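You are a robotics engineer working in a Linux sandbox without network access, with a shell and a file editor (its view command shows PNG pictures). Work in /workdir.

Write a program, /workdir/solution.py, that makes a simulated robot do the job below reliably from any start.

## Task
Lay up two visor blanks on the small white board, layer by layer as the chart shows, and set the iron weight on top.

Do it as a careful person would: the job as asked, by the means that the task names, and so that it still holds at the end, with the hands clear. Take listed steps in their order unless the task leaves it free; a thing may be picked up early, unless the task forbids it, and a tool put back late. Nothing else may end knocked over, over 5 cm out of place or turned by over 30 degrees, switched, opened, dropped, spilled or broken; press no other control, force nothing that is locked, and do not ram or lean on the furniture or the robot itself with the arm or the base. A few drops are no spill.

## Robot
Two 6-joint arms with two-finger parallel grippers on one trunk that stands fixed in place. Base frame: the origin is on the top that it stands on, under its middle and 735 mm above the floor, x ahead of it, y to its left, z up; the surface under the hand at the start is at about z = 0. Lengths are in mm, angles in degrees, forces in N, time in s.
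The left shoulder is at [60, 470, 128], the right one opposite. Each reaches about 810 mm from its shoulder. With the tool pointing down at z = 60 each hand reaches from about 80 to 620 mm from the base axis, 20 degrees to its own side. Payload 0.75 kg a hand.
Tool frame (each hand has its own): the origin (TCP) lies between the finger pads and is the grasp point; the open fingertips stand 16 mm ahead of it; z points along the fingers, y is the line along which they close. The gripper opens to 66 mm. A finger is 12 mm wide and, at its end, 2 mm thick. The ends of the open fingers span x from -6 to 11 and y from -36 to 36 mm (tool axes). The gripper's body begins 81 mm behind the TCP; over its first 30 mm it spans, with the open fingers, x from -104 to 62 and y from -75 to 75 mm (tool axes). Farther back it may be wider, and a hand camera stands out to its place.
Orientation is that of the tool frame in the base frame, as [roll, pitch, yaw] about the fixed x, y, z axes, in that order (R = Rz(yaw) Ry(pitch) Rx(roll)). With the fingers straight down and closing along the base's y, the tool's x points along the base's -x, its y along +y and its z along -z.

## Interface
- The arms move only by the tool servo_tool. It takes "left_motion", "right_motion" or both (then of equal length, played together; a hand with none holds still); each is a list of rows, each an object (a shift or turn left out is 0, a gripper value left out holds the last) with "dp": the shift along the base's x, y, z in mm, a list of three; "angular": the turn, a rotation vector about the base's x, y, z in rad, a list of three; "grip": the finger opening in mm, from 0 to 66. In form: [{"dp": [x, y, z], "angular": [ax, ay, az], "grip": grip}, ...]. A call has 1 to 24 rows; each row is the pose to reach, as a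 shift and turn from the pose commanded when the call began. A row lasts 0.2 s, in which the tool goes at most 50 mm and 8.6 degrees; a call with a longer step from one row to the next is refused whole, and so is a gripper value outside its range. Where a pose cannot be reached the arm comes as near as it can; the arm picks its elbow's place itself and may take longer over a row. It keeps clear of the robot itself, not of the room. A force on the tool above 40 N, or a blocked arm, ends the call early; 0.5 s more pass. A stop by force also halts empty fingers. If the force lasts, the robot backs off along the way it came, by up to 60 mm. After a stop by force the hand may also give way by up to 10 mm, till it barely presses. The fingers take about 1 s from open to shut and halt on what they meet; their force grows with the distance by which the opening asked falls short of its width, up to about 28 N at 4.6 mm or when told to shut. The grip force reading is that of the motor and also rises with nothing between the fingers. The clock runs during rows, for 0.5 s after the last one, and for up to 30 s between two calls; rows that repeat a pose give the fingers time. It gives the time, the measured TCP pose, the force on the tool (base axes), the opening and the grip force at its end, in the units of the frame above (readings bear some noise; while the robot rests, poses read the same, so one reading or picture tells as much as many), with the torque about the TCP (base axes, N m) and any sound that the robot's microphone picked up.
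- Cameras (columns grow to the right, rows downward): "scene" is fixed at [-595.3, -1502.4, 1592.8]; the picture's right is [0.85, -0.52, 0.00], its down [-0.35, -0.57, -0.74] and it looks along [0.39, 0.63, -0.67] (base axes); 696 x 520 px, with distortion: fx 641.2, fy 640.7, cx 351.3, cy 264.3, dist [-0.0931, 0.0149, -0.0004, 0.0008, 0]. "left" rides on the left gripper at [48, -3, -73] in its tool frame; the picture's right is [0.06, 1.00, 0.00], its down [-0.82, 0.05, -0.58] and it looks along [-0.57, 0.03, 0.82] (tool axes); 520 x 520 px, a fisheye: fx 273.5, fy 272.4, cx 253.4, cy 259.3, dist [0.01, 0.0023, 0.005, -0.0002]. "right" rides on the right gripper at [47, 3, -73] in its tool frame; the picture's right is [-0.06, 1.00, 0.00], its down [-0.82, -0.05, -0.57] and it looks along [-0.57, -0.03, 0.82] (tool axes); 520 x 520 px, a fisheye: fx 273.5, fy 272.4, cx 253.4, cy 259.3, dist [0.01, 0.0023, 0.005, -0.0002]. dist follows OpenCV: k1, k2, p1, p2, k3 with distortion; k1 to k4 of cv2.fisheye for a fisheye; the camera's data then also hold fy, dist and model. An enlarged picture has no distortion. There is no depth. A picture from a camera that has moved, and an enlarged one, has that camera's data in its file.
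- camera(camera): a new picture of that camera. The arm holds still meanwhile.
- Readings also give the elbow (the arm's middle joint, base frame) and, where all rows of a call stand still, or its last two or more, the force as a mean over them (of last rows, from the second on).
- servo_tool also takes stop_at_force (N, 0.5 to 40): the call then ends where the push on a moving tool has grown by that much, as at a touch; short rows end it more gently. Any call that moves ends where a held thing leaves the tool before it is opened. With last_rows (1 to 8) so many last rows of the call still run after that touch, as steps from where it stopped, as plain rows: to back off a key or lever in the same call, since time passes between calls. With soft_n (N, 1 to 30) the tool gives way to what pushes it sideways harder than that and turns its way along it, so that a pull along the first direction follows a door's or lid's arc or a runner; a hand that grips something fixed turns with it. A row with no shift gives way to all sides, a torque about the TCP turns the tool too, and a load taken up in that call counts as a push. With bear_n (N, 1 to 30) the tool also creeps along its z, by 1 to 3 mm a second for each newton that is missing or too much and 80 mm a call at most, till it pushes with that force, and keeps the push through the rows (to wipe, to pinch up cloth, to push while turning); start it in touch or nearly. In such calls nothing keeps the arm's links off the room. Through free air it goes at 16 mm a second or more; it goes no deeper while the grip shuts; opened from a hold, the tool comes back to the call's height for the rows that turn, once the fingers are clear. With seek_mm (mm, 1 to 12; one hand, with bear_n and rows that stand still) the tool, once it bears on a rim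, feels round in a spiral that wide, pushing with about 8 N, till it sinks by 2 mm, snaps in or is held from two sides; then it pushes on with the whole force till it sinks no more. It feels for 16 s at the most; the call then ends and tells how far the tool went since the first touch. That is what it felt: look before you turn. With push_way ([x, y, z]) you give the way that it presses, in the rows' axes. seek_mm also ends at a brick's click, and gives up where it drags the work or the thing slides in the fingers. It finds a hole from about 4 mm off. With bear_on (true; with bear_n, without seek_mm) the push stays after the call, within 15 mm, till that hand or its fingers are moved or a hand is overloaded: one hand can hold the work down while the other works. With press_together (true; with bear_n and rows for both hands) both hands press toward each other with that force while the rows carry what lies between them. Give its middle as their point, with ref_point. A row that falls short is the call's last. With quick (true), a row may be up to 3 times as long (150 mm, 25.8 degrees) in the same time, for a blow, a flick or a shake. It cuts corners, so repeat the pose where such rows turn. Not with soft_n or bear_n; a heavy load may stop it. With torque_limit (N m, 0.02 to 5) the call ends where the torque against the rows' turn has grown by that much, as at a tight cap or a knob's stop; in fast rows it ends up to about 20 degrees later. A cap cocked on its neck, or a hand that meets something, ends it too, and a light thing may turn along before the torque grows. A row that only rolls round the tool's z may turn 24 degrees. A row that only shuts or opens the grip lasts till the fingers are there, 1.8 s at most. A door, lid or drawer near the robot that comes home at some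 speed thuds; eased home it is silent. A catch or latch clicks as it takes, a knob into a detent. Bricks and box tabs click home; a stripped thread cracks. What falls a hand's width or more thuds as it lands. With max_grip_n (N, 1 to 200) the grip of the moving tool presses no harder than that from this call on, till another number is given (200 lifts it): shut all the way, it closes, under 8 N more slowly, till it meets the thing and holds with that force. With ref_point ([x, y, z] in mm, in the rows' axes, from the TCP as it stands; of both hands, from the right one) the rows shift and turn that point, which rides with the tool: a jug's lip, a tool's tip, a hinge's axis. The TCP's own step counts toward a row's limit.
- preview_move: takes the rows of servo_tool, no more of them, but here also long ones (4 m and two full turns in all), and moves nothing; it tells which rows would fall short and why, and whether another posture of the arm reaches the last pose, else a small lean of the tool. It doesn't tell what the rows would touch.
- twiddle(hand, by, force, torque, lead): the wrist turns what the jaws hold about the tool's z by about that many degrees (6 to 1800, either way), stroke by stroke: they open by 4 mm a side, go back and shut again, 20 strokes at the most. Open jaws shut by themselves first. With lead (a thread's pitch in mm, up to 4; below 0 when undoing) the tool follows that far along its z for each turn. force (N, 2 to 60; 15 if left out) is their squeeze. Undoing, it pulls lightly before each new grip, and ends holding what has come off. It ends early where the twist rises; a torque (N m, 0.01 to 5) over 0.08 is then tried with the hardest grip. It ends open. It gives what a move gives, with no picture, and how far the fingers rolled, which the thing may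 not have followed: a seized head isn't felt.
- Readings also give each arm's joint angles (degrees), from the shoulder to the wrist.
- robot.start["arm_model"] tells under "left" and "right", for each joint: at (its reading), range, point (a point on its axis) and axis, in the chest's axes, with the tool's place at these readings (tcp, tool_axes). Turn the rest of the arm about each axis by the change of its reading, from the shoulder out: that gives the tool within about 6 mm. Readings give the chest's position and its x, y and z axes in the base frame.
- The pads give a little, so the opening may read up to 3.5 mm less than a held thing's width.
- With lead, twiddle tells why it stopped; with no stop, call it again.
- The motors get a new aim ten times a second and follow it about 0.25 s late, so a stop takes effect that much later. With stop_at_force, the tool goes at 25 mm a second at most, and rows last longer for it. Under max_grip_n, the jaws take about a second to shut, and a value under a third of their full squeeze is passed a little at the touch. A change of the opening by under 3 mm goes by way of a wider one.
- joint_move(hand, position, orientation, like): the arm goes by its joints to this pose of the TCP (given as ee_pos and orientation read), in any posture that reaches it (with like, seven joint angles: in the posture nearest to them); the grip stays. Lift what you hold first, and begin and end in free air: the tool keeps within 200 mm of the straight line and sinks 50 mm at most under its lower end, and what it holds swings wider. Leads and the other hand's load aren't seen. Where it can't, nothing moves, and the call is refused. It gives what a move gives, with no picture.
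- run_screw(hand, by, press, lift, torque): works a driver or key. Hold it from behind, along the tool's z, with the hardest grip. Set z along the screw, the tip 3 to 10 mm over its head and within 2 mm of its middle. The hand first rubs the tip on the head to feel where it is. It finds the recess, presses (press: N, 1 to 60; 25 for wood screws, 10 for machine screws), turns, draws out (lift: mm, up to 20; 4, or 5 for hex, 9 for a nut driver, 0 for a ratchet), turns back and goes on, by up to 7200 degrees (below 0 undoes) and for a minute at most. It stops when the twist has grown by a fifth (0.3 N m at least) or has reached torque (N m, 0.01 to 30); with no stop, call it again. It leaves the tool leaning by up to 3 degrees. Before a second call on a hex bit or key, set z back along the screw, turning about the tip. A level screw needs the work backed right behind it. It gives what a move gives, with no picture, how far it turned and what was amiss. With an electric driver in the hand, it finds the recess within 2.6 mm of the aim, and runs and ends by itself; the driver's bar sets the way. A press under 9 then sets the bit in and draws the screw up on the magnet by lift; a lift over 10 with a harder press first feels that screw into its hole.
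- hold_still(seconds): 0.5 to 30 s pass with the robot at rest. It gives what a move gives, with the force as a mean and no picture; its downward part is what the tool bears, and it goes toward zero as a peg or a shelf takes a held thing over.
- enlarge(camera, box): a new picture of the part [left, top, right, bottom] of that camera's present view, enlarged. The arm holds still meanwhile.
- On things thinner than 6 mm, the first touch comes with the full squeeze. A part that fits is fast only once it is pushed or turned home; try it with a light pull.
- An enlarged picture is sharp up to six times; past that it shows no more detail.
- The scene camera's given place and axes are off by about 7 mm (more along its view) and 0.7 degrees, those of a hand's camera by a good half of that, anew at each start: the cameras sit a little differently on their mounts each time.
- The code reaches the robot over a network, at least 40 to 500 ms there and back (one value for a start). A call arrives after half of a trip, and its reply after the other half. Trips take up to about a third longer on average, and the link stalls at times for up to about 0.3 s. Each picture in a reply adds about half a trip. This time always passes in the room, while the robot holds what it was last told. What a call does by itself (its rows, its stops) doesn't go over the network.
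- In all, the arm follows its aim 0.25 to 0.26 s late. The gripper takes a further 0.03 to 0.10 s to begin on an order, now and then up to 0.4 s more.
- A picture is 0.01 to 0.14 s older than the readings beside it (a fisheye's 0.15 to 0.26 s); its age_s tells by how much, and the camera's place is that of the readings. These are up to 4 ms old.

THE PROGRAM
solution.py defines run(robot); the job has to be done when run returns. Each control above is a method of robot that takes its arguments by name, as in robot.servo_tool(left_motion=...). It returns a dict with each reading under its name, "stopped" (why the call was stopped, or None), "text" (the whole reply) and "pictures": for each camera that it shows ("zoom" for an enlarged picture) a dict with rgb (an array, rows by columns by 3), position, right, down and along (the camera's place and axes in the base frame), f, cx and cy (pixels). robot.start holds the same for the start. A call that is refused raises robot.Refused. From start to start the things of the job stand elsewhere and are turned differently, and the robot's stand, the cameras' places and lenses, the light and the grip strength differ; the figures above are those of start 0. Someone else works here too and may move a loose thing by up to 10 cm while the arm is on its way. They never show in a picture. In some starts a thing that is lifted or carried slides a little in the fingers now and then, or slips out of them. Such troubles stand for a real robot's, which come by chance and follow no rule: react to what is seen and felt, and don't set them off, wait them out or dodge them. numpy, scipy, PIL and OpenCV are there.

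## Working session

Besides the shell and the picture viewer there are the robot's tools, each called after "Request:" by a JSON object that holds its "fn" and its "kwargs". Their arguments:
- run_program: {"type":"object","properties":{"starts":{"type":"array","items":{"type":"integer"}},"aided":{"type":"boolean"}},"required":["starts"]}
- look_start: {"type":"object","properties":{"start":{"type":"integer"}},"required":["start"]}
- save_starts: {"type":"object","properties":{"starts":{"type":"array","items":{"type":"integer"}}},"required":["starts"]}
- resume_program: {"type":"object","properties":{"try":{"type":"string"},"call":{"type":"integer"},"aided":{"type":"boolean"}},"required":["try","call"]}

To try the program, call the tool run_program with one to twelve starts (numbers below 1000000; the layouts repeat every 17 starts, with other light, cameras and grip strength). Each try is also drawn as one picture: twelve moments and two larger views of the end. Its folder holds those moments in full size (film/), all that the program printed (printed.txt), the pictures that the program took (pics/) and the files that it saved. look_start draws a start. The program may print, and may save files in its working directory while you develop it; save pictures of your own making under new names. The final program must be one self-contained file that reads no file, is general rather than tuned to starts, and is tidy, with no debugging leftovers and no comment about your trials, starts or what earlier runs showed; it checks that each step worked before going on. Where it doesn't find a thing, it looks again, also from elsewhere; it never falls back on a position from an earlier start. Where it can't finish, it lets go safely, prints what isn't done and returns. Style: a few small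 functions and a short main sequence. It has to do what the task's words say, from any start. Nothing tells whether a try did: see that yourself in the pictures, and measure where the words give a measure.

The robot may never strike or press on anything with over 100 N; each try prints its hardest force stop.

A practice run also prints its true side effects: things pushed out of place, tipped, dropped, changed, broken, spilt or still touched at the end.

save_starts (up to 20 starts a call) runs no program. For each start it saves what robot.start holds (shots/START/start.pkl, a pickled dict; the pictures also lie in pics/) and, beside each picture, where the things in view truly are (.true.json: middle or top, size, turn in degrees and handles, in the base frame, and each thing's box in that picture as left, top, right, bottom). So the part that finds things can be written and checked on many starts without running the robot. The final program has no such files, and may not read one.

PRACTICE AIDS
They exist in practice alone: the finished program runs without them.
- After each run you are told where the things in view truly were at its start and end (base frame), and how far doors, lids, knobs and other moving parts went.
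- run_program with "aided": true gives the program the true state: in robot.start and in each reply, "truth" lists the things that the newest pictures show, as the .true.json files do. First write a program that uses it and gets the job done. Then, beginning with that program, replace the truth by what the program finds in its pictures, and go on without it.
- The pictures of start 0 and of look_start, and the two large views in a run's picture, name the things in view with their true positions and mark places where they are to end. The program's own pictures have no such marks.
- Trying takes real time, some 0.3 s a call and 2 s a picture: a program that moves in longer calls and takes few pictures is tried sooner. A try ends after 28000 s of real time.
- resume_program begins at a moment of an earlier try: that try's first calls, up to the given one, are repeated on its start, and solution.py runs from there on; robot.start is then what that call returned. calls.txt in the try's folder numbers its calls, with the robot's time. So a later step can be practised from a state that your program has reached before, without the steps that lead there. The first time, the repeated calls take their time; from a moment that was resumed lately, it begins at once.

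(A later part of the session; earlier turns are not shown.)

```bash
cd /workdir; cat src/60_do.py src/70_main.py; cat dev.py exp_full.py build.py sm.py
```

```text
# ---------------------------------------------------------------- finding again

def fibrous(view, pad):
    """Whether a pad's place is coarse all over; on a sheath that shows it better than its outline does."""
    grain = cv2.blur(np.sqrt(cv2.cornerMinEigenVal(view.colours[..., 0], 5).clip(0)), (13, 13))
    pixels = view.project(apply(pad.pose, [(x, y, 6) for x in (-32, 0, 32) for y in (-16, 16)]))
    return map_coordinates(grain, pixels.T[::-1], order=1).min() > 0.029


def refit(view, thing):
    """Bring a thing's place up to date from a picture; tells whether it was there."""
    if thing.cue == "brown":
        note_fit(view, thing, thing, fibrous(view, thing))
        return fibrous(view, thing)
    fitted, share, _ = trace([view], thing)
    note_fit(view, thing, fitted, share)
    if share > 0.45:
        thing.pose = fitted.pose
    return share > 0.45


def still_there(view, thing):
    """Whether the edges of a thing that are in sight show where they should."""
    (points, *_), clear = match(view, thing, 6)
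    note_still(view, thing, len(points), clear)
    return len(points) >= 0.55 * clear


def find(arm, thing, heights=(0,)):
    """Look for a thing where it should be, then around there from other sides, then all over the table."""
    others = [other for other in arm.room if other.kind == thing.kind and other is not thing]
    views = [arm.look_at(thing.place, 250)]
    if views[0] and refit(views[0], thing):
        return
    for reach, sights in ((170, [(*thing.place, 330, 0, 25, way) for way in (90, -90)]), (620, None)):
        views += [arm.look_at(np.array(sight[:3]), *sight[3:]) for sight in sights] if sights else photograph([arm, arm.other], overview)
        views = [view for view in views if view]
        roughs = [rough for z in heights for rough in search(views, Thing(thing.kind, shift(*thing.place[:2], z)), reach)[:5]
                  if on_table(rough, arm.room) and all(norm(rough.place - other.place) > 20 for other in others)]
        traced = [trace([view for view in views if steep(view, rough)], rough, 6 * (len(heights) > 1)) for rough in roughs]
        fitted, share, _ = max(traced, key=lambda found: found[1], default=(None, 0, None))
        if share > 0.5:
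            note_fit(views[0], thing, fitted, share)
            thing.pose = fitted.pose
            return
    raise Trouble("the %s cannot be found" % thing.kind)


def find_board(arm, board):
    """Find the board again; what has been laid on it has gone along."""
    before = board.pose
    find(arm, board)
    if lies_at(board, before, 8):               # one picture tells its place less exactly than the survey did
        board.pose = before
    board.pose = min(alike(board.kind, board.pose), key=lambda pose: norm(pose[:3, 0] - before[:3, 0]))
    for thing in arm.room:
        if thing.laid:
            thing.pose = board.pose @ inverse(before) @ thing.pose
    arm.park()


# ---------------------------------------------------------------- handling

def take(arm, thing, grip, frame, lean):
    """Grip a thing, after a close look at it, and lift it."""
    above, near = pick_path(thing.kind, grip, frame, lean)[:2]
    arm.travel(arm.joints(above), grip=OPEN)
    arm.glide([near])
    frame = inverse(thing.pose) @ frame
    if not refit(arm.look(), thing):
        raise Trouble("the %s has been moved" % thing.kind)
    frame = thing.pose @ frame
    path = pick_path(thing.kind, grip, frame, lean)[2:]
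    arm.reach(path.pop(0), grip=grip.width)
    if thing.kind == "sheath":                  # the lower finger only ever moves forward, so that the edge stays on it
        arm.reach(path.pop(0))
        note("under", arm)
        arm.glide([path.pop(0)], 1.8)
        arm.glide([path.pop(0)], 1.0, grip=0)
        held = inverse(grip.pose(frame, 90 + DROOP)) @ frame
    else:
        note("down", arm)
        held = inverse(arm.pose) @ frame
    arm.grip(0, 10 if thing.kind == "fibre pad" else 200)
    note("shut", arm)
    if arm.width < EMPTY:
        raise Trouble("the %s was missed" % thing.kind)
    body = thing.parts[0]
    arm.load = np.c_[apply(held, body.rim(np.arange(8) / 8 * len(body.corners))[0]), np.full(8, 5)]
    arm.glide(path, 8)
    note("up", arm)


def put(arm, thing, grip, frames, board=None):
    """Lay the held thing down in one of these frames, unless the board has gone from under it; tells whether it did."""
    cost, frame, lean = best_end(arm, place_path, thing.kind, grip, frames)
    if cost == np.inf:
        raise Trouble("the %s cannot be laid down there" % thing.kind)
    path = place_path(thing.kind, grip, frame, lean)
    near, rest = (3, 3) if thing.kind == "sheath" else (1, 2)
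    arm.travel(arm.joints(path[0]), 30)
    arm.glide(path[1:near + 1], 7)
    if board and not still_there(arm.look(), board):
        arm.glide(path[near - 1::-1], 7)
        return False
    arm.reach(path[rest])
    note("set", arm)
    thing.pose, arm.load = frame, arm.load[:0]
    if thing.kind == "sheath":
        arm.glide([path[4]], 1.5, grip=16)
        arm.glide([path[5]], 3)
    else:
        arm.grip(grip.width)
    arm.glide(path[-1:])
    return True


def back_off(arm):
    """Open the hand and draw it back and up."""
    arm.load = arm.load[:0]
    for step in (lambda: arm.grip(max(arm.width, PINCH)), lambda: arm.glide([arm.pose @ shift(z=-20)], 6),
                 lambda: arm.glide([shift(z=50) @ arm.pose], 6)):
        with contextlib.suppress(Trouble):
            step()


def carry(arm, thing, grip, frame, lean, board, layer):
    """Take a thing and lay it on the board. If that fails, it is put back, or marked to be sought where it was lost."""
    try:
        take(arm, thing, grip, frame, lean)
        if not put(arm, thing, grip, alike(thing.kind, goal_of(board, layer)), board):
            arm.park()
            find_board(arm.other, board)
            put(arm, thing, grip, alike(thing.kind, goal_of(board, layer)))
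    except Trouble:
        arm.failed.append(grip)
        if len(arm.load):
            where = thing.put(*apply(arm.pose, arm.load[:, :3]).mean(0)[:2], thing.yaw).pose
            with contextlib.suppress(Trouble):
                arm.play([arm.aim] * 4, 0)
                home = thing.pose
                put(arm, thing, grip, pick_frames(thing))
                where = home
            thing.pose = where
        raise


def push(arm, sheet, path, width, way):
    """Push a sheet by its edge with both fingertips."""
    arm.travel(arm.joints(path[0]), grip=width)
    arm.glide([path[1]])
    arm.reach(path[2])
    note("behind", arm)
    arm.glide(path[3:5], 5)
    note("pushed", arm)
    sheet.pose = shift(*way) @ sheet.pose
    arm.glide(path[5:])


def improve(arms, things, board, layer):
    """Make a move that brings one of these things towards its place; returns the arm and the thing."""
    goal, room = goal_of(board, layer), arms[0].room
    if layer[0] == "sheath" and things[0].place[2] > 12:
        move, chosen = push, plan_push(arms, things[0], goal)
    else:
        move, chosen = functools.partial(carry, board=board, layer=layer), plan(arms, things, goal)
        for sheet, place in free_places(things, room):      # a sheet that the chart shields goes along its batten first
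            if chosen is None:
                move, chosen = push, plan_push(arms, sheet, place)
    if chosen is None:
        print("No way to move the", layer[0])
        return min(arms, key=lambda arm: norm(arm.shoulder - things[0].place)), things[0]
    arm, thing = chosen[:2]
    note_plan(*chosen)
    with set_aside(thing, room):
        try:
            move(*chosen)
        except Trouble as trouble:
            print("Trying again:", trouble)
            back_off(arm)
    return arm, thing


def lies_at(thing, goal, within):
    """Whether a thing is within so many mm and degrees of its goal."""
    off = inverse(goal) @ thing.pose
    return norm(off[:2, 3]) < within and (thing.kind == "iron weight" or abs(wrap(heading(off[:, 0]), 180)) < within)


def lay(arms, board, layer):
    """Lay one layer of the chart, and make sure that it lies right."""
    kind = layer[0]
    things = [thing for thing in arms[0].room if thing.kind == kind and not thing.laid]
    within = 15 if kind == "fibre pad" else 8
    for _ in range(14):
        for arm in arms:
            arm.park()
        arm, thing = improve(arms, things, board, layer)
        goal = goal_of(board, layer)
        find(arm, thing, (0, 16, goal[2, 3]))
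        note_goal(arm, thing, goal)
        if lies_at(thing, goal, within):
            thing.laid = True
            return
        things, within = [thing], within + 2 * lies_at(thing, goal, 18)     # a near miss is not chased for ever
    raise Trouble("the %s does not come to lie right" % kind)


# ---------------------------------------------------------------- the job

def run(robot):
    arms, room = set_up(robot)
    left = list(LAYERS)
    try:
        for arm in arms:
            arm.wake()
        survey(arms, room)
        board = next(thing for thing in room if thing.kind == "white board")
        while left:
            lay(arms, board, left[0])
            left.pop(0)
        print("Both blanks are laid up, with the weight on top.")
    except (Trouble, robot.Refused) as trouble:
        print("Stopped: %s. Not laid: %s." % (trouble, ", ".join(layer[0] for layer in left)))
    for arm in arms:
        with contextlib.suppress(Trouble):
            arm.park()


# ======== development harness ========
import pickle, time, traceback
np.set_printoptions(precision=1, suppress=True, linewidth=200)
_out = []
def log(*a):
    if not _out: _out.append(open('dev.txt', 'w'))
    _out[0].write(' '.join(str(x) for x in a) + '\n'); _out[0].flush()
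class Recorder:
    def __init__(s, robot):
        s.robot, s.start, s.Refused, s.calls, s.truth = robot, robot.start, robot.Refused, [], robot.start.get('truth')
    def __getattr__(s, name):
        def call(**kw):
            rep = getattr(s.robot, name)(**kw)
            small = dict(rep, pictures={k: {a: b for a, b in p.items() if a != 'rgb'} for k, p in (rep.get('pictures') or {}).items()})
            s.calls.append(dict(name=name, kw=kw, rep=small, aims=[a.aim.copy() for a in s.__dict__.get('arms', [])]))
            if rep.get('truth'): s.truth = rep['truth']
            if rep.get('stopped') or 'out of reach' in rep['text'] or 'leant' in rep['text']: log('   !! call', len(s.calls), rep.get('stopped'), rep['text'][:130].split(chr(10))[0])
            return rep
        return call
    def save(s, **more):
        pickle.dump(dict(start=s.start, calls=s.calls, **more), open('rec.pkl', 'wb'))
NAMES={'white board':'small white board','sheath':'sheath piece','fibre pad':'fibre pad','blue plate':'blue parting plate','red plate':'red press plate','iron weight':'iron weight','chart':'layer chart'}
def true_things(truth):
    out=[]
    for t in truth:
        k={v:k for k,v in NAMES.items()}.get(t['name'])
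        if k is None: continue
        if k in('sheath','fibre pad'):
            C=np.array(t.get('own_corners',t['corners'])); c=C.mean(0)
            a=(C[1]-C[0]+C[2]-C[3])/2; b=(C[2]-C[1]+C[3]-C[0])/2
            if norm(a)<norm(b): a,b=b,a
            a/=norm(a); n=np.cross(a,b); n*=np.sign(n[2])/norm(n)
            P=shift(*(c-n*(1 if k=='sheath' else 3))); P[:3,:3]=np.c_[a,np.cross(n,a),n]
        elif k=='chart': P=shift(*t['centre'][:2])@turn('z',t['yaw'])@shift(0,-96)@turn('x',63.2)
        else: P=shift(*t['centre'][:2],t['foot_top_z'][0])@turn('z',t['yaw'])
        out.append(Thing(k,P))
    return out
def compare(things, truth):
    T = true_things(truth); out = []
    for t in things:
        c = [u for u in T if u.kind == t.kind]
        if c:
            u = min(c, key=lambda u: norm(u.place - t.place))
            out.append('%s %s %.1f' % (t.kind[:6], t.place - u.place, wrap(t.yaw - u.yaw, 180)))
    return ' | '.join(out)
def setup(robot):
    arms, room = set_up(robot); robot.arms = arms
    return arms, room
def freeze(arms, room, **more):
    return dict(arms=[{k: v for k, v in a.__dict__.items() if k not in ('robot', 'room', 'other', 'failed')} for a in arms], room=[(t.kind, t.pose) for t in room], laid=[t.laid for t in room], **more)
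def thaw(robot, state):
    room = [Thing(k, p) for k, p in state['room']]; arms = [Arm.__new__(Arm) for _ in range(2)]
    for a, d, o in zip(arms, state['arms'], arms[::-1]): a.__dict__.update(d, robot=robot, room=room, other=o, failed=[])
    for t, l in zip(room, state.get('laid', [])): t.laid = l
    if not any(t.kind == 'batten' for t in room): room += [Thing('batten', pick_frames(t)[0]) for t in room if t.kind == 'sheath']
    robot.arms = arms
    return arms, room
def zoom(robot, view, P, half=50):
    u, v = np.clip(view.project(np.array([P], float))[0], half, 520 - half)
    return robot.enlarge(camera=view.arm.side, box=[int(u - half), int(v - half), int(u + half), int(v + half)])
def show(robot, name='sheath', near=None):
    for t in robot.truth:
        if name in t['name'] and (near is None or norm(np.subtract(t['centre'][:2], near[:2])) < 110):
            log('   TRUTH', t['name'], t['centre'])
print = log
def note(tag, arm):
    robot = arm.robot; rep = [c for c in robot.calls if c['name'] == 'servo_tool'][-1]['rep']
    log('  ', tag, len(robot.calls), 'tip', apply(arm.pose, [3, 0, 16]), 'w', arm.width, rep.get(arm.side + '_wrist_force'), rep.get(arm.side + '_grip_force'), '')
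def note_fit(view, thing, fitted, share):
    robot = view.arm.robot; d = inverse(thing.pose) @ fitted.pose
    log('   fit', len(robot.calls), thing.kind, '%.2f' % share, 'moved', d[:2, 3], '%.1f' % heading(d[:, 0]), 'err', compare([fitted], robot.truth or []))
def note_plan(arm, thing, grip, frame, lean):
    if isinstance(grip, list): log('PUSH', arm.side, thing.place, frame, lean)
    else: log('TAKE', thing.kind, arm.side, thing.place, grip.tip, grip.way, grip.spin, lean)
def note_goal(arm, thing, goal):
    d = inverse(goal) @ thing.pose
    log('   SEEN', d[:3, 3], '%.1f' % wrap(heading(d[:, 0]), 180), 'TRUE', off_goal(arm.robot, thing.kind, goal) if arm.robot.truth else '')
def off_goal(robot, kind, goal):
    c = [u for u in true_things(robot.truth) if u.kind == kind]
    if not c: return 'unseen'
    u = min(c, key=lambda u: norm((u.place - goal[:3, 3]) * [1, 1, 8])); d = inverse(goal) @ u.pose
    return 'off goal %s yaw %.1f tilt %.1f' % (d[:3, 3], wrap(heading(d[:, 0]), 180), np.degrees(np.arccos(d[2, 2])))
def in_hand(arm, kind='sheath'):
    u = min((t for t in arm.robot.truth if t['name'] == NAMES[kind]), key=lambda t: norm(t['centre'] - arm.pose[:3, 3]))
    return str(apply(inverse(arm.pose), u['own_corners'] if 'own_corners' in u else [u['centre']]).round().tolist())
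def bite(arm):
    arm.look()
    u = min((t for t in arm.robot.truth if t['name'] == NAMES['sheath']), key=lambda t: norm(t['centre'] - apply(arm.pose, [0, 0, 60])))
    C = apply(inverse(arm.pose), u['own_corners']); out = []
    for x in (-2, 3, 8):
        P = [a + (b - a) * (x - a[0]) / (b[0] - a[0]) for a, b in zip(C, np.roll(C, 1, 0)) if (a[0] - x) * (b[0] - x) < 0]
        out.append(16 - min(p[2] for p in P) if P else np.nan)
    return '%s c%s' % (np.round(out), u['centre'])
def note_still(view, thing, n, clear):
    log('   still', len(view.arm.robot.calls), thing.kind, n, clear)
def run(robot):
    robot = Recorder(robot); states = []; base = STATE['call'] if STATE else 0
    try:
        if STATE: arms, room = thaw(robot, STATE)
        else:
            arms, room = setup(robot)
            for arm in arms: arm.wake()
            survey(arms, room); log(len(robot.calls), compare(room, robot.start.get('truth') or []))
        board = [t for t in room if t.kind == 'white board'][0]
        for index in range((STATE or {}).get('index', 0), len(LAYERS)):
            states.append(freeze(arms, room, call=base + len(robot.calls), index=index))
            log("LAYER", index); lay(arms, board, LAYERS[index])
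        for arm in arms: arm.park()
        log('DONE')
    except Exception:
        log(traceback.format_exc())
    robot.save(states=states)
import sys, glob, pickle, base64
src=''.join(open(f).read() for f in sorted(glob.glob('/workdir/src/*.py')))
if len(sys.argv)>1 and sys.argv[1]=='final':
    open('/workdir/solution.py','w').write(src); sys.exit()
src+=open('/workdir/dev.py').read()
if len(sys.argv)>1:
    R=pickle.load(open(f'/workdir/runs/{sys.argv[1]}/rec.pkl','rb'))
    st=R['states'][int(sys.argv[2])] if len(sys.argv)>2 else R['state']; print('resume at call',st['call'])
    src+='import base64\nSTATE = pickle.loads(base64.b64decode(%r))\n'%base64.b64encode(pickle.dumps(st))
else: src+='STATE = None\n'
open('/workdir/solution.py','w').write(src+open('/workdir/exp.py').read())
compile(open('/workdir/solution.py').read(),'s','exec')
# short summary of runs: sm.py PREFIX
import sys,glob,re
for d in sorted(g for p in sys.argv[1:] for g in glob.glob(f'/workdir/runs/{p}*')):
    print('==',d.split('/')[-1]); line=''
    for l in open(d+'/dev.txt'):
        l=re.sub(r'\s+',' ',l.strip()).replace('[ ','[').replace(' ]',']'); w=l.split(' ')
        if w[0]=='LAYER': print(line); line=w[1]+':'
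        elif w[0]=='TAKE': line+=' T'+re.search(r' (l|r)(eft|ight) ',l).group(1).upper()
        elif w[0]=='PUSH': line+=' PUSH'
        elif w[0]=='up': line+=' w'+re.search(r' w (\S+)',l).group(1)
        elif w[0]=='still': line+=' (%s/%s)'%tuple(w[-2:])
        elif w[0]=='fit': line+=' f'+re.search(r' (\d\.\d\d) moved',l).group(1).lstrip('0')
        elif w[0]=='SEEN':
            m=re.match(r'SEEN \[(\S+) (\S+) \S+\] (\S+) TRUE ?(?:off goal \[(\S+) (\S+) (\S+)\] yaw (\S+) tilt (\S+))?',l)
            line+=' seen %.0f,%.0f/%.0f'%tuple(float(x) for x in m.groups()[:3])
            if m.group(4): line+=' true %.0f,%.0f,%.0f/%.0f t%.0f;'%tuple(float(x) for x in m.groups()[3:])
        elif w[0] in('under','down','shut','set','behind','pushed'): pass
        elif w[0]=='!!': line+=' !!'+w[2]
        elif w[0].isdigit() and '|' in l:
            e=[[float(x) for x in re.search(r'\[(.*)\]',p).group(1).split()] for p in l.split('|') if 'chart' not in p]
            line+='survey %s calls, worst xy %.1f'%(w[0],max(max(abs(x[0]),abs(x[1])) for x in e))
        else: line+='\n    '+l[:150]+'\n    '
    print(line)
```

```bash
cd /workdir; python3 sm.py 028; echo; grep -n "" runs/028_start21/dev.txt | sed -n 1,75p | cut -c1-190
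```

```text
== 028_start17
survey 72 calls, worst xy 5.0
0: TL f.93 w1.4 (30/30) f.62 seen -4,-4/4 true -6,-7,0/5 t0;
1: TR f.92 w4.9 (37/38) f1.00 seen 0,-0/0 true -3,-1,-6/-0 t0;
2: TR f.92 w3.8 (37/37) f1.00 seen 0,-0/0 true -4,2,-6/3 t0;
3: TL f1.00 w1.8 (24/31) f.96 seen -6,1/2 true -6,-3,0/3 t1;
4: TR f.84 w5.0 (25/28) f.82 seen -1,1/-0 true 1,-3,0/0 t0;
5: TL f1.00 w1.8 (19/33) f.95 seen -7,1/3 true -8,-3,0/4 t0;
6: TR f.86 w6.0 (14/28) f.85 f1.00 seen 0,-0/0 true -2,4,-6/-2 t0;
7: TL f.81 w3.5 (41/45) f1.00 seen 0,-0/0 true -6,2,-6/2 t0;
8: TL f.96 w1.7 (28/37) f.82 seen -5,1/2 true -6,-4,1/2 t0;
9: TR f.86 w13.2 (40/51) f.88 seen -5,-0/0 true -4,-3,0/0 t0;
10: TR f.96 w21.6 (45/60) f1.00 seen -1,-6/59 true -1,-11,-8/-78 t0;
    DONE
    
== 028_start19
survey 72 calls, worst xy 4.0
0: TL f.89 w1.6 (18/29) f.84 seen 1,-5/4 true 1,-6,0/5 t0;
1: TR f.86 w4.8 (12/12) f1.00 seen 0,0/0 true -4,-3,-6/-0 t0;
2: TL f.89 w5.2 (41/41) f1.00 seen 0,0/0 true 0,-2,-6/-1 t0;
3: TL f1.00 w1.2 (19/30) f.91 seen -4,0/4 true -5,-1,0/4 t0;
4: TR f.03
    Trying again: the blue plate has been moved
     f.03 f.83 seen -276,143/49 true -276,143,-34/49 t0; TR f.62 w5.2 (23/24) f.81 seen 0,-1/-0 true -1,-3,-1/-0 t0;
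5: TL f.94 w1.6 (18/31) f1.00 seen -10,5/3 true -9,3,1/3 t1; PUSH f.95 seen 10,1/3 true 11,-0,0/3 t2;
6: TR f.94 w5.6 (23/23) f1.00 seen 0,0/0 true -2,3,-6/1 t2;
7: TL f.94 w5.2 (26/31) f1.00 seen 0,0/0 true 4,1,-6/4 t2;
8: TL f.98 w2.0 (28/32) f.75 seen -0,-1/1 true -1,-4,1/2 t2;
9: TR f1.00 w13.2 (29/41) f.93 seen -2,-1/-1 true -2,-4,-2/-0 t0;
10: TR f.76 w21.6 (19/37) f.91 f.96 seen -1,-8/2 true 1,-13,-13/24 t0;
    DONE
    
== 028_start21
survey 67 calls, worst xy 6.0
0: TL f.98 w1.7 (20/21) f.57 seen -0,-4/-1 true 1,-4,0/-1 t0;
1: TL f.89 w3.6 (34/34) f1.00 seen 0,-0/0 true -2,1,-6/-0 t0;
2: TL f.89 w5.3 (28/28) f1.00 seen 0,-0/0 true -1,1,-6/1 t0;
3: TL f1.00 w1.9 (15/21) f.30 f.91 seen 144,169/-88 true -15,1,0/-23 t1; TL f.66 w1.9 (24/32) f.59 seen 5,7/2 true -15,1,0/-23 t0; PUSH f.66 seen 5,-0/4 true -14,-6,0/-21 t1;
4: TL f.85 w5.1 (25/28) f.82 seen -4,1/-0 true -3,-1,1/-0 t0;
5: TL f.98 w1.7 (18/22) f.88 seen -2,-6/-3 true -1,-7,2/-3 t0;
6: TL f.89 w2.4 (41/45) f1.00 seen 0,-0/0 true -1,0,-4/1 t1;
7: TR f.97 w6.0 (40/47) f1.00 seen 0,-0/0 true -5,-1,-4/5 t0;
8: TL f.30
    Trying again: the sheath has been moved
     f.00
    Traceback (most recent call last):
    
    File "solution.py", line 1160, in run
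    
    log("LAYER", index); lay(arms, board, LAYERS[index])
    
    ~~~^^^^^^^^^^^^^^^^^^^^^^^^^^^^
    
    File "solution.py", line 1023, in lay
    
    find(arm, thing, (0, 16, goal[2, 3]))
    
    ~~~~^^^^^^^^^^^^^^^^^^^^^^^^^^^^^^^^^
    
    File "solution.py", line 869, in find
    
    raise Trouble("the %s cannot be found" % thing.kind)
    
    <run_path>.Trouble: the sheath cannot be found
    
    
    
== 028_start22
survey 70 calls, worst xy 4.5
0: TL f.79 w1.7 (18/31) f.91 seen 1,2/-4 true 3,5,0/-4 t0;
1: TR f.75 w5.2 (26/26) f1.00 seen -0,-0/0 true 1,3,-6/-0 t0;
2: TR f.78 w1.3
    Trying again: the right hand holds nothing
     f.58 seen -99,-83/76 true 1,69,-6/-0 t0; TR f.53
    Trying again: the right hand holds nothing
     f.81 seen -92,-63/-88 true 1,69,-6/-0 t0;
    No way to move the fibre pad
     f.81 seen -91,-60/-85 true 1,69,-6/-0 t0;
    No way to move the fibre pad
     f.83 seen -92,-63/-84 true 1,69,-6/-0 t0;
    No way to move the fibre pad
     f.78 seen -90,-61/-83 true 1,69,-6/-0 t0;
    No way to move the fibre pad
     f.83 seen -91,-62/-84 true 1,69,-6/-0 t0;
    No way to move the fibre pad
     f.81 seen -90,-60/-84 true 1,69,-6/-0 t0;
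    No way to move the fibre pad
     f.67 seen -93,-62/-84 true 1,69,-6/-0 t0;
    No way to move the fibre pad
     f.78 seen -92,-63/-82 true 1,69,-6/-0 t0;
    No way to move the fibre pad
     f.64 seen -90,-62/-82 true 1,69,-6/-0 t0;
    No way to move the fibre pad
     f.67 seen -91,-62/-82 true 1,69,-6/-0 t0;
    No way to move the fibre pad
     f.72 seen -89,-61/-82 true 1,69,-6/-0 t0;
    No way to move the fibre pad
     f.67 seen -92,-62/-87 true 1,69,-6/-0 t0;
    No way to move the fibre pad
     f.81 seen -91,-62/-86 true 1,69,-6/-0 t0;
    Traceback (most recent call last):
    
    File "solution.py", line 1160, in run
    
    log("LAYER", index); lay(arms, board, LAYERS[index])
    
    ~~~^^^^^^^^^^^^^^^^^^^^^^^^^^^^
    
    File "solution.py", line 1029, in lay
    
    raise Trouble("the %s does not come to lie right" % kind)
    
    <run_path>.Trouble: the fibre pad does not come to lie right
    
    
    
== 028_start23

    Traceback (most recent call last):
    
    File "solution.py", line 1156, in run
    
    survey(arms, room); log(len(robot.calls), compare(room, robot.start.get('truth') or []))
    
    ~~~~~~^^^^^^^^^^^^
    
    File "solution.py", line 652, in survey
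    
    views = photograph(arms, lambda arm: overview(arm, dx, dy))
    
    File "solution.py", line 628, in photograph
    
    views += [arm.look_at(np.array(sight[:3], float), *sight[3:]) for sight in sights(arm)]
    
    ~~~~~~~~~~~^^^^^^^^^^^^^^^^^^^^^^^^^^^^^^^^^^^^^^^^
    
    File "solution.py", line 368, in look_at
    
    self.travel(self.joints(pose), grip=OPEN)
    
    ~~~~~~~~~~~^^^^^^^^^^^^^^^^^^^^^^^^^^^^^^
    
    File "solution.py", line 347, in travel
    
    raise Trouble("the %s arm finds no clear way" % self.side)
    
    <run_path>.Trouble: the left arm finds no clear way
    
    
    
== 028_start9
survey 73 calls, worst xy 9.0
0: TL f.96 w1.4 (29/30) f.68 seen -13,-6/6 true -17,-5,0/6 t0; PUSH f.70 seen 0,-9/5 true -3,-8,0/5 t0;
1: TR f.86 w3.6 (37/37) f1.00 seen -0,0/0 true -0,2,-6/-1 t0;
2: TR f.92 w5.0 (36/36) f1.00 seen -0,-0/0 true -3,1,-6/-1 t0;
3: TL f1.00 w1.7 (22/32) f.68 seen -5,5/-0 true -10,6,0/-0 t1;
4: TR f.88 w5.0 (26/31) f.87 seen -1,-0/0 true -4,-2,0/-0 t0;
5: TL f.96 w1.9 (20/32) f.86 seen -3,4/-4 true -8,4,0/-5 t1;
6: TL f.89 w4.8 (20/32) f1.00 seen -0,0/0 true -0,3,-6/1 t0;
7: TL f.81 w2.6 (41/48) f1.00 seen -0,-0/0 true -1,4,-6/-1 t0;
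8: TL f.94 w1.7 (21/31) f.62 seen -2,1/-4 true -7,1,2/-4 t1;
9: TR f.98 w13.2 (36/53) f.92 seen -2,-0/-0 true -5,-1,0/-0 t0;
10: TR f.83 w21.1 (48/49) f.96 seen -1,5/1 true -4,4,-7/-44 t0;
    DONE
    

1:67 white  [0.4 1.7 0. ] 0.3 | sheath [0.9 0.8 1.4] 0.0 | sheath [ 0.8  2.6 -0.1] -0.2 | sheath [0.6 0.9 1.4] 0.1 | sheath [-0.8  0.8  2. ] 0.1 | blue p [1.1 1.4 0. ] 0.4 | red pl [1.5 2.8 
2:LAYER 0
3:TAKE sheath left [256.7 346.    6.9] (0, 41, 2) -90 0 45
4:   fit 70 sheath 0.98 moved [-0.   0.4] 0.1 err sheath [0.5 0.8 1.4] 0.1
5:   under 79 tip [288.8 347.7  10.1] w 21.2 [-11.6, 7.4, 9.0] 0.0 
6:   shut 82 tip [286.8 347.   20.3] w 1.7 [7.3, -2.1, -4.7] 32.3 
7:   up 83 tip [261.9 344.6 120.2] w 1.7 [-0.4, -0.5, -6.5] 33.2 
8:   still 87 white board 20 21
9:   set 89 tip [246.6 218.8  33.5] w 1.7 [-7.3, 2.6, 1.5] 32.6 
10:   fit 94 sheath 0.57 moved [-0.2 -3.8] -0.8 err sheath [-1.   0.1 -0. ] 0.6
11:   SEEN [-0.2 -3.8 -0. ] -0.8 TRUE off goal [ 0.8 -3.9  0. ] yaw -1.4 tilt 0.0
12:LAYER 1
13:TAKE fibre pad left [430. 120.   0.] (0, 0, 2.0) 0 0 10
14:   fit 98 fibre pad 0.89 moved [-1.   3.1] 4.7 err fibre  [ 0.5  1.8 -0. ] -0.3
15:   down 100 tip [430.8 116.8   1.7] w 66.0 [-8.0, 10.4, 0.6] 0.1 
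16:   shut 101 tip [429.9 115.3   0.9] w 3.6 [-4.0, 5.0, 2.4] 12.9 
17:   up 102 tip [430.4 117.8  78.1] w 3.6 [-0.3, -0.8, -6.2] 13.4 
18:   still 105 white board 34 34
19:   set 106 tip [212.9 182.1  26.6] w 4.2 [0.9, -0.9, 4.2] 10.9 
20:   fit 110 fibre pad 1.00 moved [0. 0.] -0.0 err fibre  [0.6 2.4 6. ] 0.1
21:   SEEN [ 0. -0.  0.] 0.0 TRUE off goal [-2.4  0.6 -6. ] yaw -0.1 tilt 0.0
22:LAYER 2
23:TAKE fibre pad left [430.  24.   0.] (0, 0, 2.0) 0 0 10
24:   fit 114 fibre pad 0.89 moved [-1.8  2.2] 3.1 err fibre  [ 1.1  1.6 -0. ] -1.9
25:   down 115 tip [431.4  22.1   2.8] w 66.0 [1.7, -0.7, 4.4] 0.0 
26:   shut 116 tip [432.3  24.    1.4] w 6.5 [0.8, 0.9, 7.8] 8.5 
27:   up 117 tip [428.7  19.3  74.2] w 5.3 [-0.1, 1.2, -5.3] 8.0 
28:   still 120 white board 28 28
29:   set 121 tip [279.1 181.2  26.1] w 5.3 [0.4, -2.5, 3.9] 7.8 
30:   fit 126 fibre pad 1.00 moved [ 0. -0.] -0.0 err fibre  [1.1 0.7 6. ] -0.6
31:   SEEN [ 0. -0.  0.] 0.0 TRUE off goal [-0.7  1.1 -6. ] yaw 0.6 tilt 0.0
32:LAYER 3
33:TAKE sheath left [255.2 515.6   6.9] (0, 41, 2) -90 0 38
34:   fit 130 sheath 1.00 moved [0.3 0.2] -0.3 err sheath [0.3 1.2 1.4] -0.1
35:   under 133 tip [287.5 516.1   9. ] w 22.3 [10.4, 0.9, -2.1] 0.0 
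36:   shut 136 tip [284.6 516.3  21. ] w 1.9 [1.0, 0.9, -5.7] 33.4 
37:   up 137 tip [249.  517.5 125.7] w 1.9 [1.2, 0.0, -7.5] 32.9 
38:   still 141 white board 15 21
39:   set 142 tip [247.  218.9  49.5] w 1.5 [2.5, 0.2, 3.2] 32.9 
40:   fit 147 sheath 0.30 moved [-6.1  0.2] -6.0 err sheath [ 8.5 -0.7 -0.3] 16.6
41:   fit 185 sheath 0.91 moved [144.2 169.3] 92.0 err sheath [0.4 2.4 0.7] -0.1
42:   SEEN [144.2 169.3 -25.8] -88.0 TRUE off goal [-14.6   0.7   0.3] yaw -22.6 tilt 0.7
43:TAKE sheath left [395.5 346.6   6.2] (-62, 42, 2) -35 235 45
44:   fit 189 sheath 0.66 moved [0.6 1.9] -0.4 err sheath [-1.5  2.9  0.5] -0.5
45:   under 192 tip [431.5 403.   10.2] w 21.4 [11.0, 4.3, 0.1] 0.2 
46:   shut 195 tip [428.3 402.1  20.5] w 1.9 [7.1, 0.4, -4.4] 33.2 
47:   up 196 tip [400.5 354.6 177.4] w 1.9 [-0.8, 0.6, -7.3] 33.4 
48:   still 202 white board 24 32
49:   set 204 tip [188.2 222.6  50.2] w 1.5 [0.1, -1.0, 4.3] 33.0 
50:   fit 209 sheath 0.59 moved [4.8 6.7] 1.6 err sheath [-0.2  2.5 -2.7] -0.8
51:   SEEN [4.8 6.7 0. ] 1.6 TRUE off goal [-14.6   0.7   0. ] yaw -22.9 tilt 0.4
52:PUSH left [251.3 188.3  32. ] 28 [-0.2 -6.7  0. ]
53:   behind 213 tip [247.8 258.7  31.9] w 28.1 [1.0, 0.1, 5.3] 0.2 
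54:   pushed 214 tip [247.7 248.6  34.3] w 28.1 [5.5, -7.8, -1.9] 0.0 
55:   fit 217 sheath 0.66 moved [ 0.2 -0.2] 1.9 err sheath [ 0.1  2.1 -2.5] -0.9
56:   SEEN [ 4.9 -0.2  0. ] 3.5 TRUE off goal [-14.4  -6.3   0. ] yaw -21.1 tilt 0.6
57:LAYER 4
58:TAKE blue plate left [ 208.1 -112.6    0. ] (90, 0, 6.0) 90 90 0
59:   fit 222 blue plate 0.85 moved [-2.   0.4] 0.3 err blue p [ 1.9 -0.4  0. ] 0.6
60:   down 226 tip [154.9 -42.8   6.2] w 30.4 [-1.1, 5.5, -4.7] 0.1 
61:   shut 227 tip [154.4 -44.2   8.1] w 5.1 [-0.8, 4.0, -0.5] 33.1 
62:   up 228 tip [154.5 -40.4  79. ] w 5.1 [0.7, 0.0, -7.1] 33.2 
63:   still 231 white board 25 28
64:   set 233 tip [156.9 184.4  39.5] w 5.1 [-0.9, 1.1, 2.8] 32.9 
65:   fit 237 blue plate 0.82 moved [ 3.6 -1. ] -0.3 err blue p [-0.2  1.8 -1. ] -0.0
66:   SEEN [-3.6  1.   0. ] -0.3 TRUE off goal [-3.3 -0.8  1. ] yaw -0.3 tilt 0.0
67:LAYER 5
68:TAKE sheath left [393.6 515.8   7.5] (0, 41, 2) -90 0 38
69:   fit 241 sheath 0.98 moved [-0.6  0.6] -3.6 err sheath [0.7 0.7 1.9] -0.6
70:   under 245 tip [425.9 513.8   9.4] w 22.3 [16.6, -0.2, -1.0] 0.3 
71:   shut 248 tip [425.3 513.   21. ] w 1.7 [3.5, -0.1, -4.5] 30.7 
72:   up 249 tip [387.2 516.6 125.5] w 1.7 [-0.7, -1.2, -5.8] 30.9 
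73:   still 253 white board 18 22
74:   set 258 tip [246.4 219.1  56.8] w 1.7 [5.0, -2.9, -1.5] 30.6 
75:   fit 263 sheath 0.88 moved [-1.8 -5.7] -2.7 err sheath [-0.4  1.  -2.2] 0.1
```

```bash
cd /workdir; cat tl.py cl.py t13.py t20.py core.py; cat t9.py
```

```text
# timeline of true moves: tl.py RUN [from] [to] [kind]
import pickle,sys,numpy as np
R=pickle.load(open(f'/workdir/runs/{sys.argv[1]}/rec.pkl','rb')); a=int(sys.argv[2]) if len(sys.argv)>2 else 0; b=int(sys.argv[3]) if len(sys.argv)>3 else 9999
known={}
for t in R['start']['truth']: known.setdefault(t['name'],[]).append(t['centre'])
for i,c in enumerate(R['calls']):
    if c['name']!='camera': continue
    out=[]
    for t in c['rep'].get('truth') or []:
        K=known.setdefault(t['name'],[])
        if not any(np.abs(np.subtract(k,t['centre'])).max()<=2 for k in K):
            K.append(t['centre']); out.append('%s %s'%(t['name'].split()[-2 if 'plate' not in t['name'] else 0],[int(x) for x in t['centre']])+(' y%d'%t['yaw'] if 'plate' in t['name'] else '')+(' tilt%s'%t['tilt'] if t.get('tilt') else ''))
    if out and a<=i+1<=b: print(i+1,' | '.join(out))
# list calls: cl.py RUN from to
import pickle,sys,numpy as np
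R=pickle.load(open(f'/workdir/runs/{sys.argv[1]}/rec.pkl','rb'))
for i in range(int(sys.argv[2])-1,min(int(sys.argv[3]),len(R['calls']))):
    c=R['calls'][i]; kw=c['kw']; r=c['rep']
    if c['name']!='servo_tool': print(i+1,c['name']); continue
    s='left' if 'left_motion' in kw else 'right'; rows=kw[s+'_motion']
    print(i+1,s[0],len(rows),np.round(rows[-1]['dp'],1),rows[-1].get('grip'),{k:v for k,v in kw.items() if 'motion' not in k},'->',r['t'],r[s+'_ee_pos'],r[s+'_wrist_force'],r[s+'_grip_width'],r[s+'_grip_force'],(r['stopped'] or '')[:40])
exec(open('/workdir/core.py').read())
import sys
def resumed(run, base=None):
    R=rec(run); st=(R.get('states') or [pickle.load(open(f'/workdir/runs/{base}/rec.pkl','rb'))['state']])[0]; arms,room=thaw(Fake(R['start']),st); V={}
    for i,c in enumerate(R['calls']):
        if c['name']=='camera':
            a=arms[c['kw']['camera']=='right']; p=c['rep']['pictures'][a.side]; p['rgb']=cv2.imread(p['file'])[:,:,::-1]
            v=View(a,p); v.truth=c['rep'].get('truth'); V[i+1]=v
        elif 'left_joint angles' in c['rep']:
            for a in arms: a.note(c['rep'])
    return arms,room,V
if __name__=='__main__':   # run, then call:kind[:cue]
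    arms,room,V=resumed(sys.argv[1]); ims=[]
    for a in sys.argv[2:]:
        n,k,*cue=a.split(':'); v=V[int(n)]; im=v.lens['rgb'][:,:,::-1].copy()
        if cue: im=cv2.cvtColor(np.nan_to_num(128+100*v.cue(cue[0])).clip(0,255).astype(np.uint8),cv2.COLOR_GRAY2BGR)
        if k:
            T=[t for t in true_things(v.truth) if t.kind.startswith(k)]
            t=min(T,key=lambda t:norm(t.place-v.tool[:3,3])-3*t.place[2]); f,sh,seen=trace([v],t); print(n,t.kind,t.place,f.place-t.place,f.yaw-t.yaw,sh)
            im=overlay(v,[t],im=im)
            for p in seen[0][1][1]: cv2.circle(im,tuple(p.round().astype(int)),1,(0,0,255),-1)
        cv2.putText(im,n,(5,510),0,.7,(0,255,255),2); ims.append(im)
    grid(ims,min(4,len(ims)),480)
exec(open('/workdir/core.py').read())
import sys,re
for run in sys.argv[1:]:
    R=rec(run); arms,room,V=views_of(R); S=R['states']
    for a,d in zip(arms,S[0]['arms']): a.offset,a.mount=d['offset'],d['mount']
    TB=[t for t in true_things(R['start']['truth']) if t.kind=='white board'][0]
    print(run)
    for i,st in enumerate(S):
        end=S[i+1]['call'] if i+1<len(S) else 9999
        v=[v for v in V if v.call<=end][-1]; k=LAYERS[i][0]
        board=Thing('white board',[p for kk,p in st['room'] if kk=='white board'][0]); tb=Thing('white board',min(alike('white board',TB.pose),key=lambda p:norm(p[:3,0]-board.pose[:3,0])))
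        g=goal_of(board,LAYERS[i]); tg=goal_of(tb,LAYERS[i])
        u=min([u for u in true_things(v.truth) if u.kind==k],key=lambda u:norm((u.place-tg[:3,3])*[1,1,8]))
        t,sh,_=trace([v],Thing(k,g)); b2,sb,_=trace([v],board); g2=goal_of(b2,LAYERS[i])
        tr=(inverse(tg)@u.pose)[:2,3]
        print(' ',k[:5],v.arm.side[0],'true',tr.round(),'err old',((inverse(g)@t.pose)[:2,3]-tr).round(),'new',((inverse(g2)@t.pose)[:2,3]-tr).round(),'%.2f'%sb)
import glob as _g
for _f in sorted(_g.glob('/workdir/src/*.py')): exec(compile(open(_f).read(), _f, 'exec'))
import pickle, json
np.set_printoptions(precision=2, suppress=True, linewidth=200)
class Fake:
    def __init__(s, st): s.start = st
def start(s):
    st=pickle.load(open(f'/workdir/shots/{s}/start.pkl','rb'))
    st['truth']=json.load(open(f'/workdir/shots/{s}/pics/000_scene.true.json'))['things']
    return st
def overlay(view, things, sc=1, im=None, col=(0,255,0)):
    if im is None: im=cv2.resize(view.lens['rgb'][:,:,::-1],None,fx=sc,fy=sc,interpolation=cv2.INTER_CUBIC)
    for t in things:
        for p in view.project(apply(t.pose,t.outline(12)[0])): cv2.circle(im,tuple(np.round(((p+.5)*sc-.5)*16).astype(int)),14,col,-1,cv2.LINE_AA,4)
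    return im
def grid(ims, cols, size=None, out='/workdir/view/m.png'):
    if size: ims=[cv2.resize(i,(size,int(size*i.shape[0]/i.shape[1])),interpolation=cv2.INTER_AREA) for i in ims]
    ims=list(ims)+[ims[0]*0]*(-len(ims)%cols)
    cv2.imwrite(out,np.vstack([np.hstack(ims[r:r+cols]) for r in range(0,len(ims),cols)]))
NAMES={'white board':'small white board','sheath':'sheath piece','fibre pad':'fibre pad','blue plate':'blue parting plate','red plate':'red press plate','iron weight':'iron weight','chart':'layer chart'}
def overlay(view, things, sc=1, im=None, col=(0,255,0)):
    if im is None: im=cv2.resize(view.lens['rgb'][:,:,::-1],None,fx=sc,fy=sc,interpolation=cv2.INTER_CUBIC)
    for t in things:
        for p in view.project(apply(t.pose,t.outline(view.pose[:3,3])[0])): cv2.circle(im,tuple(np.round(((p+.5)*sc-.5)*16).astype(int)),14,col,-1,cv2.LINE_AA,4)
    return im
def true_things(truth):
    out=[]
    for t in truth:
        k={v:k for k,v in NAMES.items()}.get(t['name'])
        if k is None: continue
        if k in('sheath','fibre pad'):
            C=np.array(t.get('own_corners',t['corners'])); c=C.mean(0)
            a=(C[1]-C[0]+C[2]-C[3])/2; b=(C[2]-C[1]+C[3]-C[0])/2
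            if norm(a)<norm(b): a,b=b,a
            a/=norm(a); n=np.cross(a,b); n*=np.sign(n[2])/norm(n)
            P=shift(*(c-n*(1 if k=='sheath' else 3))); P[:3,:3]=np.c_[a,np.cross(n,a),n]
        elif k=='chart': P=shift(*t['centre'][:2])@turn('z',t['yaw'])@shift(0,-96)@turn('x',63.2)
        else: P=shift(*t['centre'][:2],t['foot_top_z'][0])@turn('z',t['yaw'])
        out.append(Thing(k,P))
    return out
def load(run):
    log=pickle.load(open(f'/workdir/runs/{run}/log.pkl','rb')); st=log[-1]['rep']
    arms={s:Arm(Fake(st),s,[]) for s in ('left','right')}; V=[]
    for e in log[:-1]:
        a=arms[e['side']]; a.note(e['last']); v=View(a,e['rep']['pictures'][e['side']]); v.truth=e['rep']['truth']; V.append(v)
    return st,arms,V
exec(open('/workdir/dev.py').read().replace('np.set_printoptions','#'))
import builtins; log=print=builtins.print
def rec(run):
    R=pickle.load(open(f'/workdir/runs/{run}/rec.pkl','rb'))
    files=sorted(_g.glob(f'/workdir/runs/{run}/pics/*.png'),key=lambda f:int(f.split('/')[-1].split('_')[0])); n=sum(len(c['rep']['pictures']) for c in R['calls']); it=iter(files[len(files)-n:])
    for c in R['calls']:
        for k,p in c['rep']['pictures'].items(): p['file']=next(it)
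    return R
def views_of(R):
    arms,room=setup(Fake(R['start'])); V=[]
    for i,c in enumerate(R['calls']):
        if c['name']=='camera' and c['kw']['camera']!='scene':
            a=arms[c['kw']['camera']=='right']; p=c['rep']['pictures'][a.side]; p['rgb']=cv2.imread(p['file'])[:,:,::-1]
            v=View(a,p); v.call=i+1; v.truth=c['rep'].get('truth'); V.append(v)
        elif 'left_joint angles' in c['rep']:
            for a in arms: a.note(c['rep'])
    return arms,room,V
exec(open('/workdir/core.py').read())
import sys,time
only=[a for a in sys.argv[1:] if not a.isdigit()]
for s in ([int(a) for a in sys.argv[1:] if a.isdigit()] or range(17)):
    st=start(s); arms,room=set_up(Fake(st)); T=true_things(st['truth']); room+=T+[Thing('batten',pick_frames(t)[0]) for t in T if t.kind=='sheath']
    room[0].pose[1,3]=max(room[0].place[1],max(t.place[1] for t in T)+220)
    for a in arms: a.reading=PARKED.copy()
    board=[t for t in T if t.kind=='white board'][0]; free=list(T); out=[]; t0=time.time(); y0=min(u['centre'][1] for u in st['truth'] if 'sheath' in u['name'])
    for i,layer in enumerate(LAYERS):
        k=layer[0]; g=goal_of(board,layer); c=[t for t in free if t.kind==k]
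        if only and k[0] not in only[0]: t=c[0]; free.remove(t); t.pose=g; continue
        p=plan(arms,c,g)
        if p is None and k=='sheath':
            for t in c:
                B=[b for b in room if b.kind=='batten' and abs(b.place[0]-t.place[0])<25 and all(norm(o.place-b.place)>100 for o in T if o.kind=='sheath')]
                if B: t.pose=t.put(*B[0].place[:2],t.yaw).pose; out.append('SLIDE'); break
            p=plan(arms,c,g)
        if p is None: out.append(k[0]+':NONE'); t=c[0]
        else:
            a,t,gr,fr,ln=p
            out.append('%s:%s%d'%(k[0],a.side[0].upper(),plan.cost)+('(%d,%d x%d k%d /%d)'%(t.place[0]>320,t.place[1]>y0+80,gr.tip[0],gr.way+90,ln) if k=='sheath' else '/%d'%ln))
        free.remove(t); t.pose=g
    print(s,board.place[:2].round(),round(board.yaw),' '.join(out),'%.0fs'%(time.time()-t0),flush=True)
```

```bash
cd /workdir; python3 cl.py 028_start21 130 147; python3 tl.py 028_start21 120 150; python3 t13.py 028_start21 130: 141: 147: 147:sheath:tan 151: 155: 110:fibre 126:fibre 2>&1 | tail -8
```

```text
130 camera
131 l 9 [ 22.9  -2.  -25.9] 22.0 {} -> 356.4 [315.1, 512.0, 20.4] [-8.9, 0.8, 3.8] 21.9 0.1 
132 l 5 [-19.1   3.1   7.1] None {} -> 358.2 [299.6, 512.5, 20.6] [10.9, -0.5, -3.0] 22.3 0.2 
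133 l 1 [-2.5 -0.7 -0.7] None {} -> 359.4 [298.2, 512.4, 20.7] [10.4, 0.9, -2.1] 22.3 0.0 
134 l 3 [-2.4 -0.6  5.9] None {} -> 360.9 [294.3, 512.5, 24.0] [8.0, 1.4, -4.8] 22.3 0.1 
135 l 8 [4.9 0.4 8.6] 0.0 {} -> 363.9 [294.6, 512.7, 31.8] [-0.1, 0.5, -6.1] 1.9 32.7 
136 l 7 [0. 0. 0.] 0.0 {'max_grip_n': 200} -> 366.3 [295.5, 512.9, 32.5] [1.0, 0.9, -5.7] 1.9 33.4 
137 l 16 [-38.5   1.2 104.2] None {} -> 370.4 [260.0, 514.0, 137.0] [1.2, 0.0, -7.5] 1.9 32.9 
138 l 24 [   3.1 -274.8   35.4] None {} -> 376.6 [265.1, 240.7, 181.7] [1.0, 0.7, 3.6] 1.5 33.1 
139 l 7 [-16.1 -44.8 -19.6] None {} -> 379.0 [250.0, 196.4, 160.9] [1.3, 0.7, 5.7] 1.5 32.7 
140 l 17 [   2.9   35.9 -101.2] None {} -> 383.3 [251.6, 230.4, 61.5] [1.6, -0.9, 5.0] 1.5 32.6 
141 camera
142 l 1 [-3.5 -1.3 -2. ] None {} -> 385.0 [249.4, 230.0, 59.2] [2.5, 0.2, 3.2] 1.5 32.9 
143 l 5 [ 6.7 -8.3 16.8] 16.0 {} -> 387.0 [249.6, 225.0, 64.0] [0.2, 1.7, -6.4] 15.8 0.1 
144 l 9 [ -5.   29.6 -20.1] None {} -> 389.7 [251.1, 249.8, 56.5] [0.2, -1.9, 3.7] 15.8 0.0 
145 l 7 [ 4.9  8.3 75.9] None {} -> 392.0 [250.5, 260.5, 120.1] [0.0, -2.2, -7.2] 15.8 0.0 
146 l 16 [  4.7 -95.8  78.4] 66.0 {} -> 396.2 [259.5, 164.7, 204.9] [-5.8, 8.8, -5.7] 66.0 0.0 
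147 camera
120 fibre [279, 180, 51]
126 fibre [279, 180, 25]
141 sheath [233, 186, 41]
147 sheath [232, 183, 34]
147 sheath [231.76 182.75  32.25] [0.24 2.04 0.  ] -0.15814875103353643 0.6964285714285714
110 fibre pad [212.75 180.25  18.  ] [8.25 2.41 0.  ] -0.698009645289531 0.7777777777777778
126 fibre pad [278.25 180.    18.  ] [ 6.97 -0.36  0.  ] -1.7121345187790666 0.7222222222222222
```

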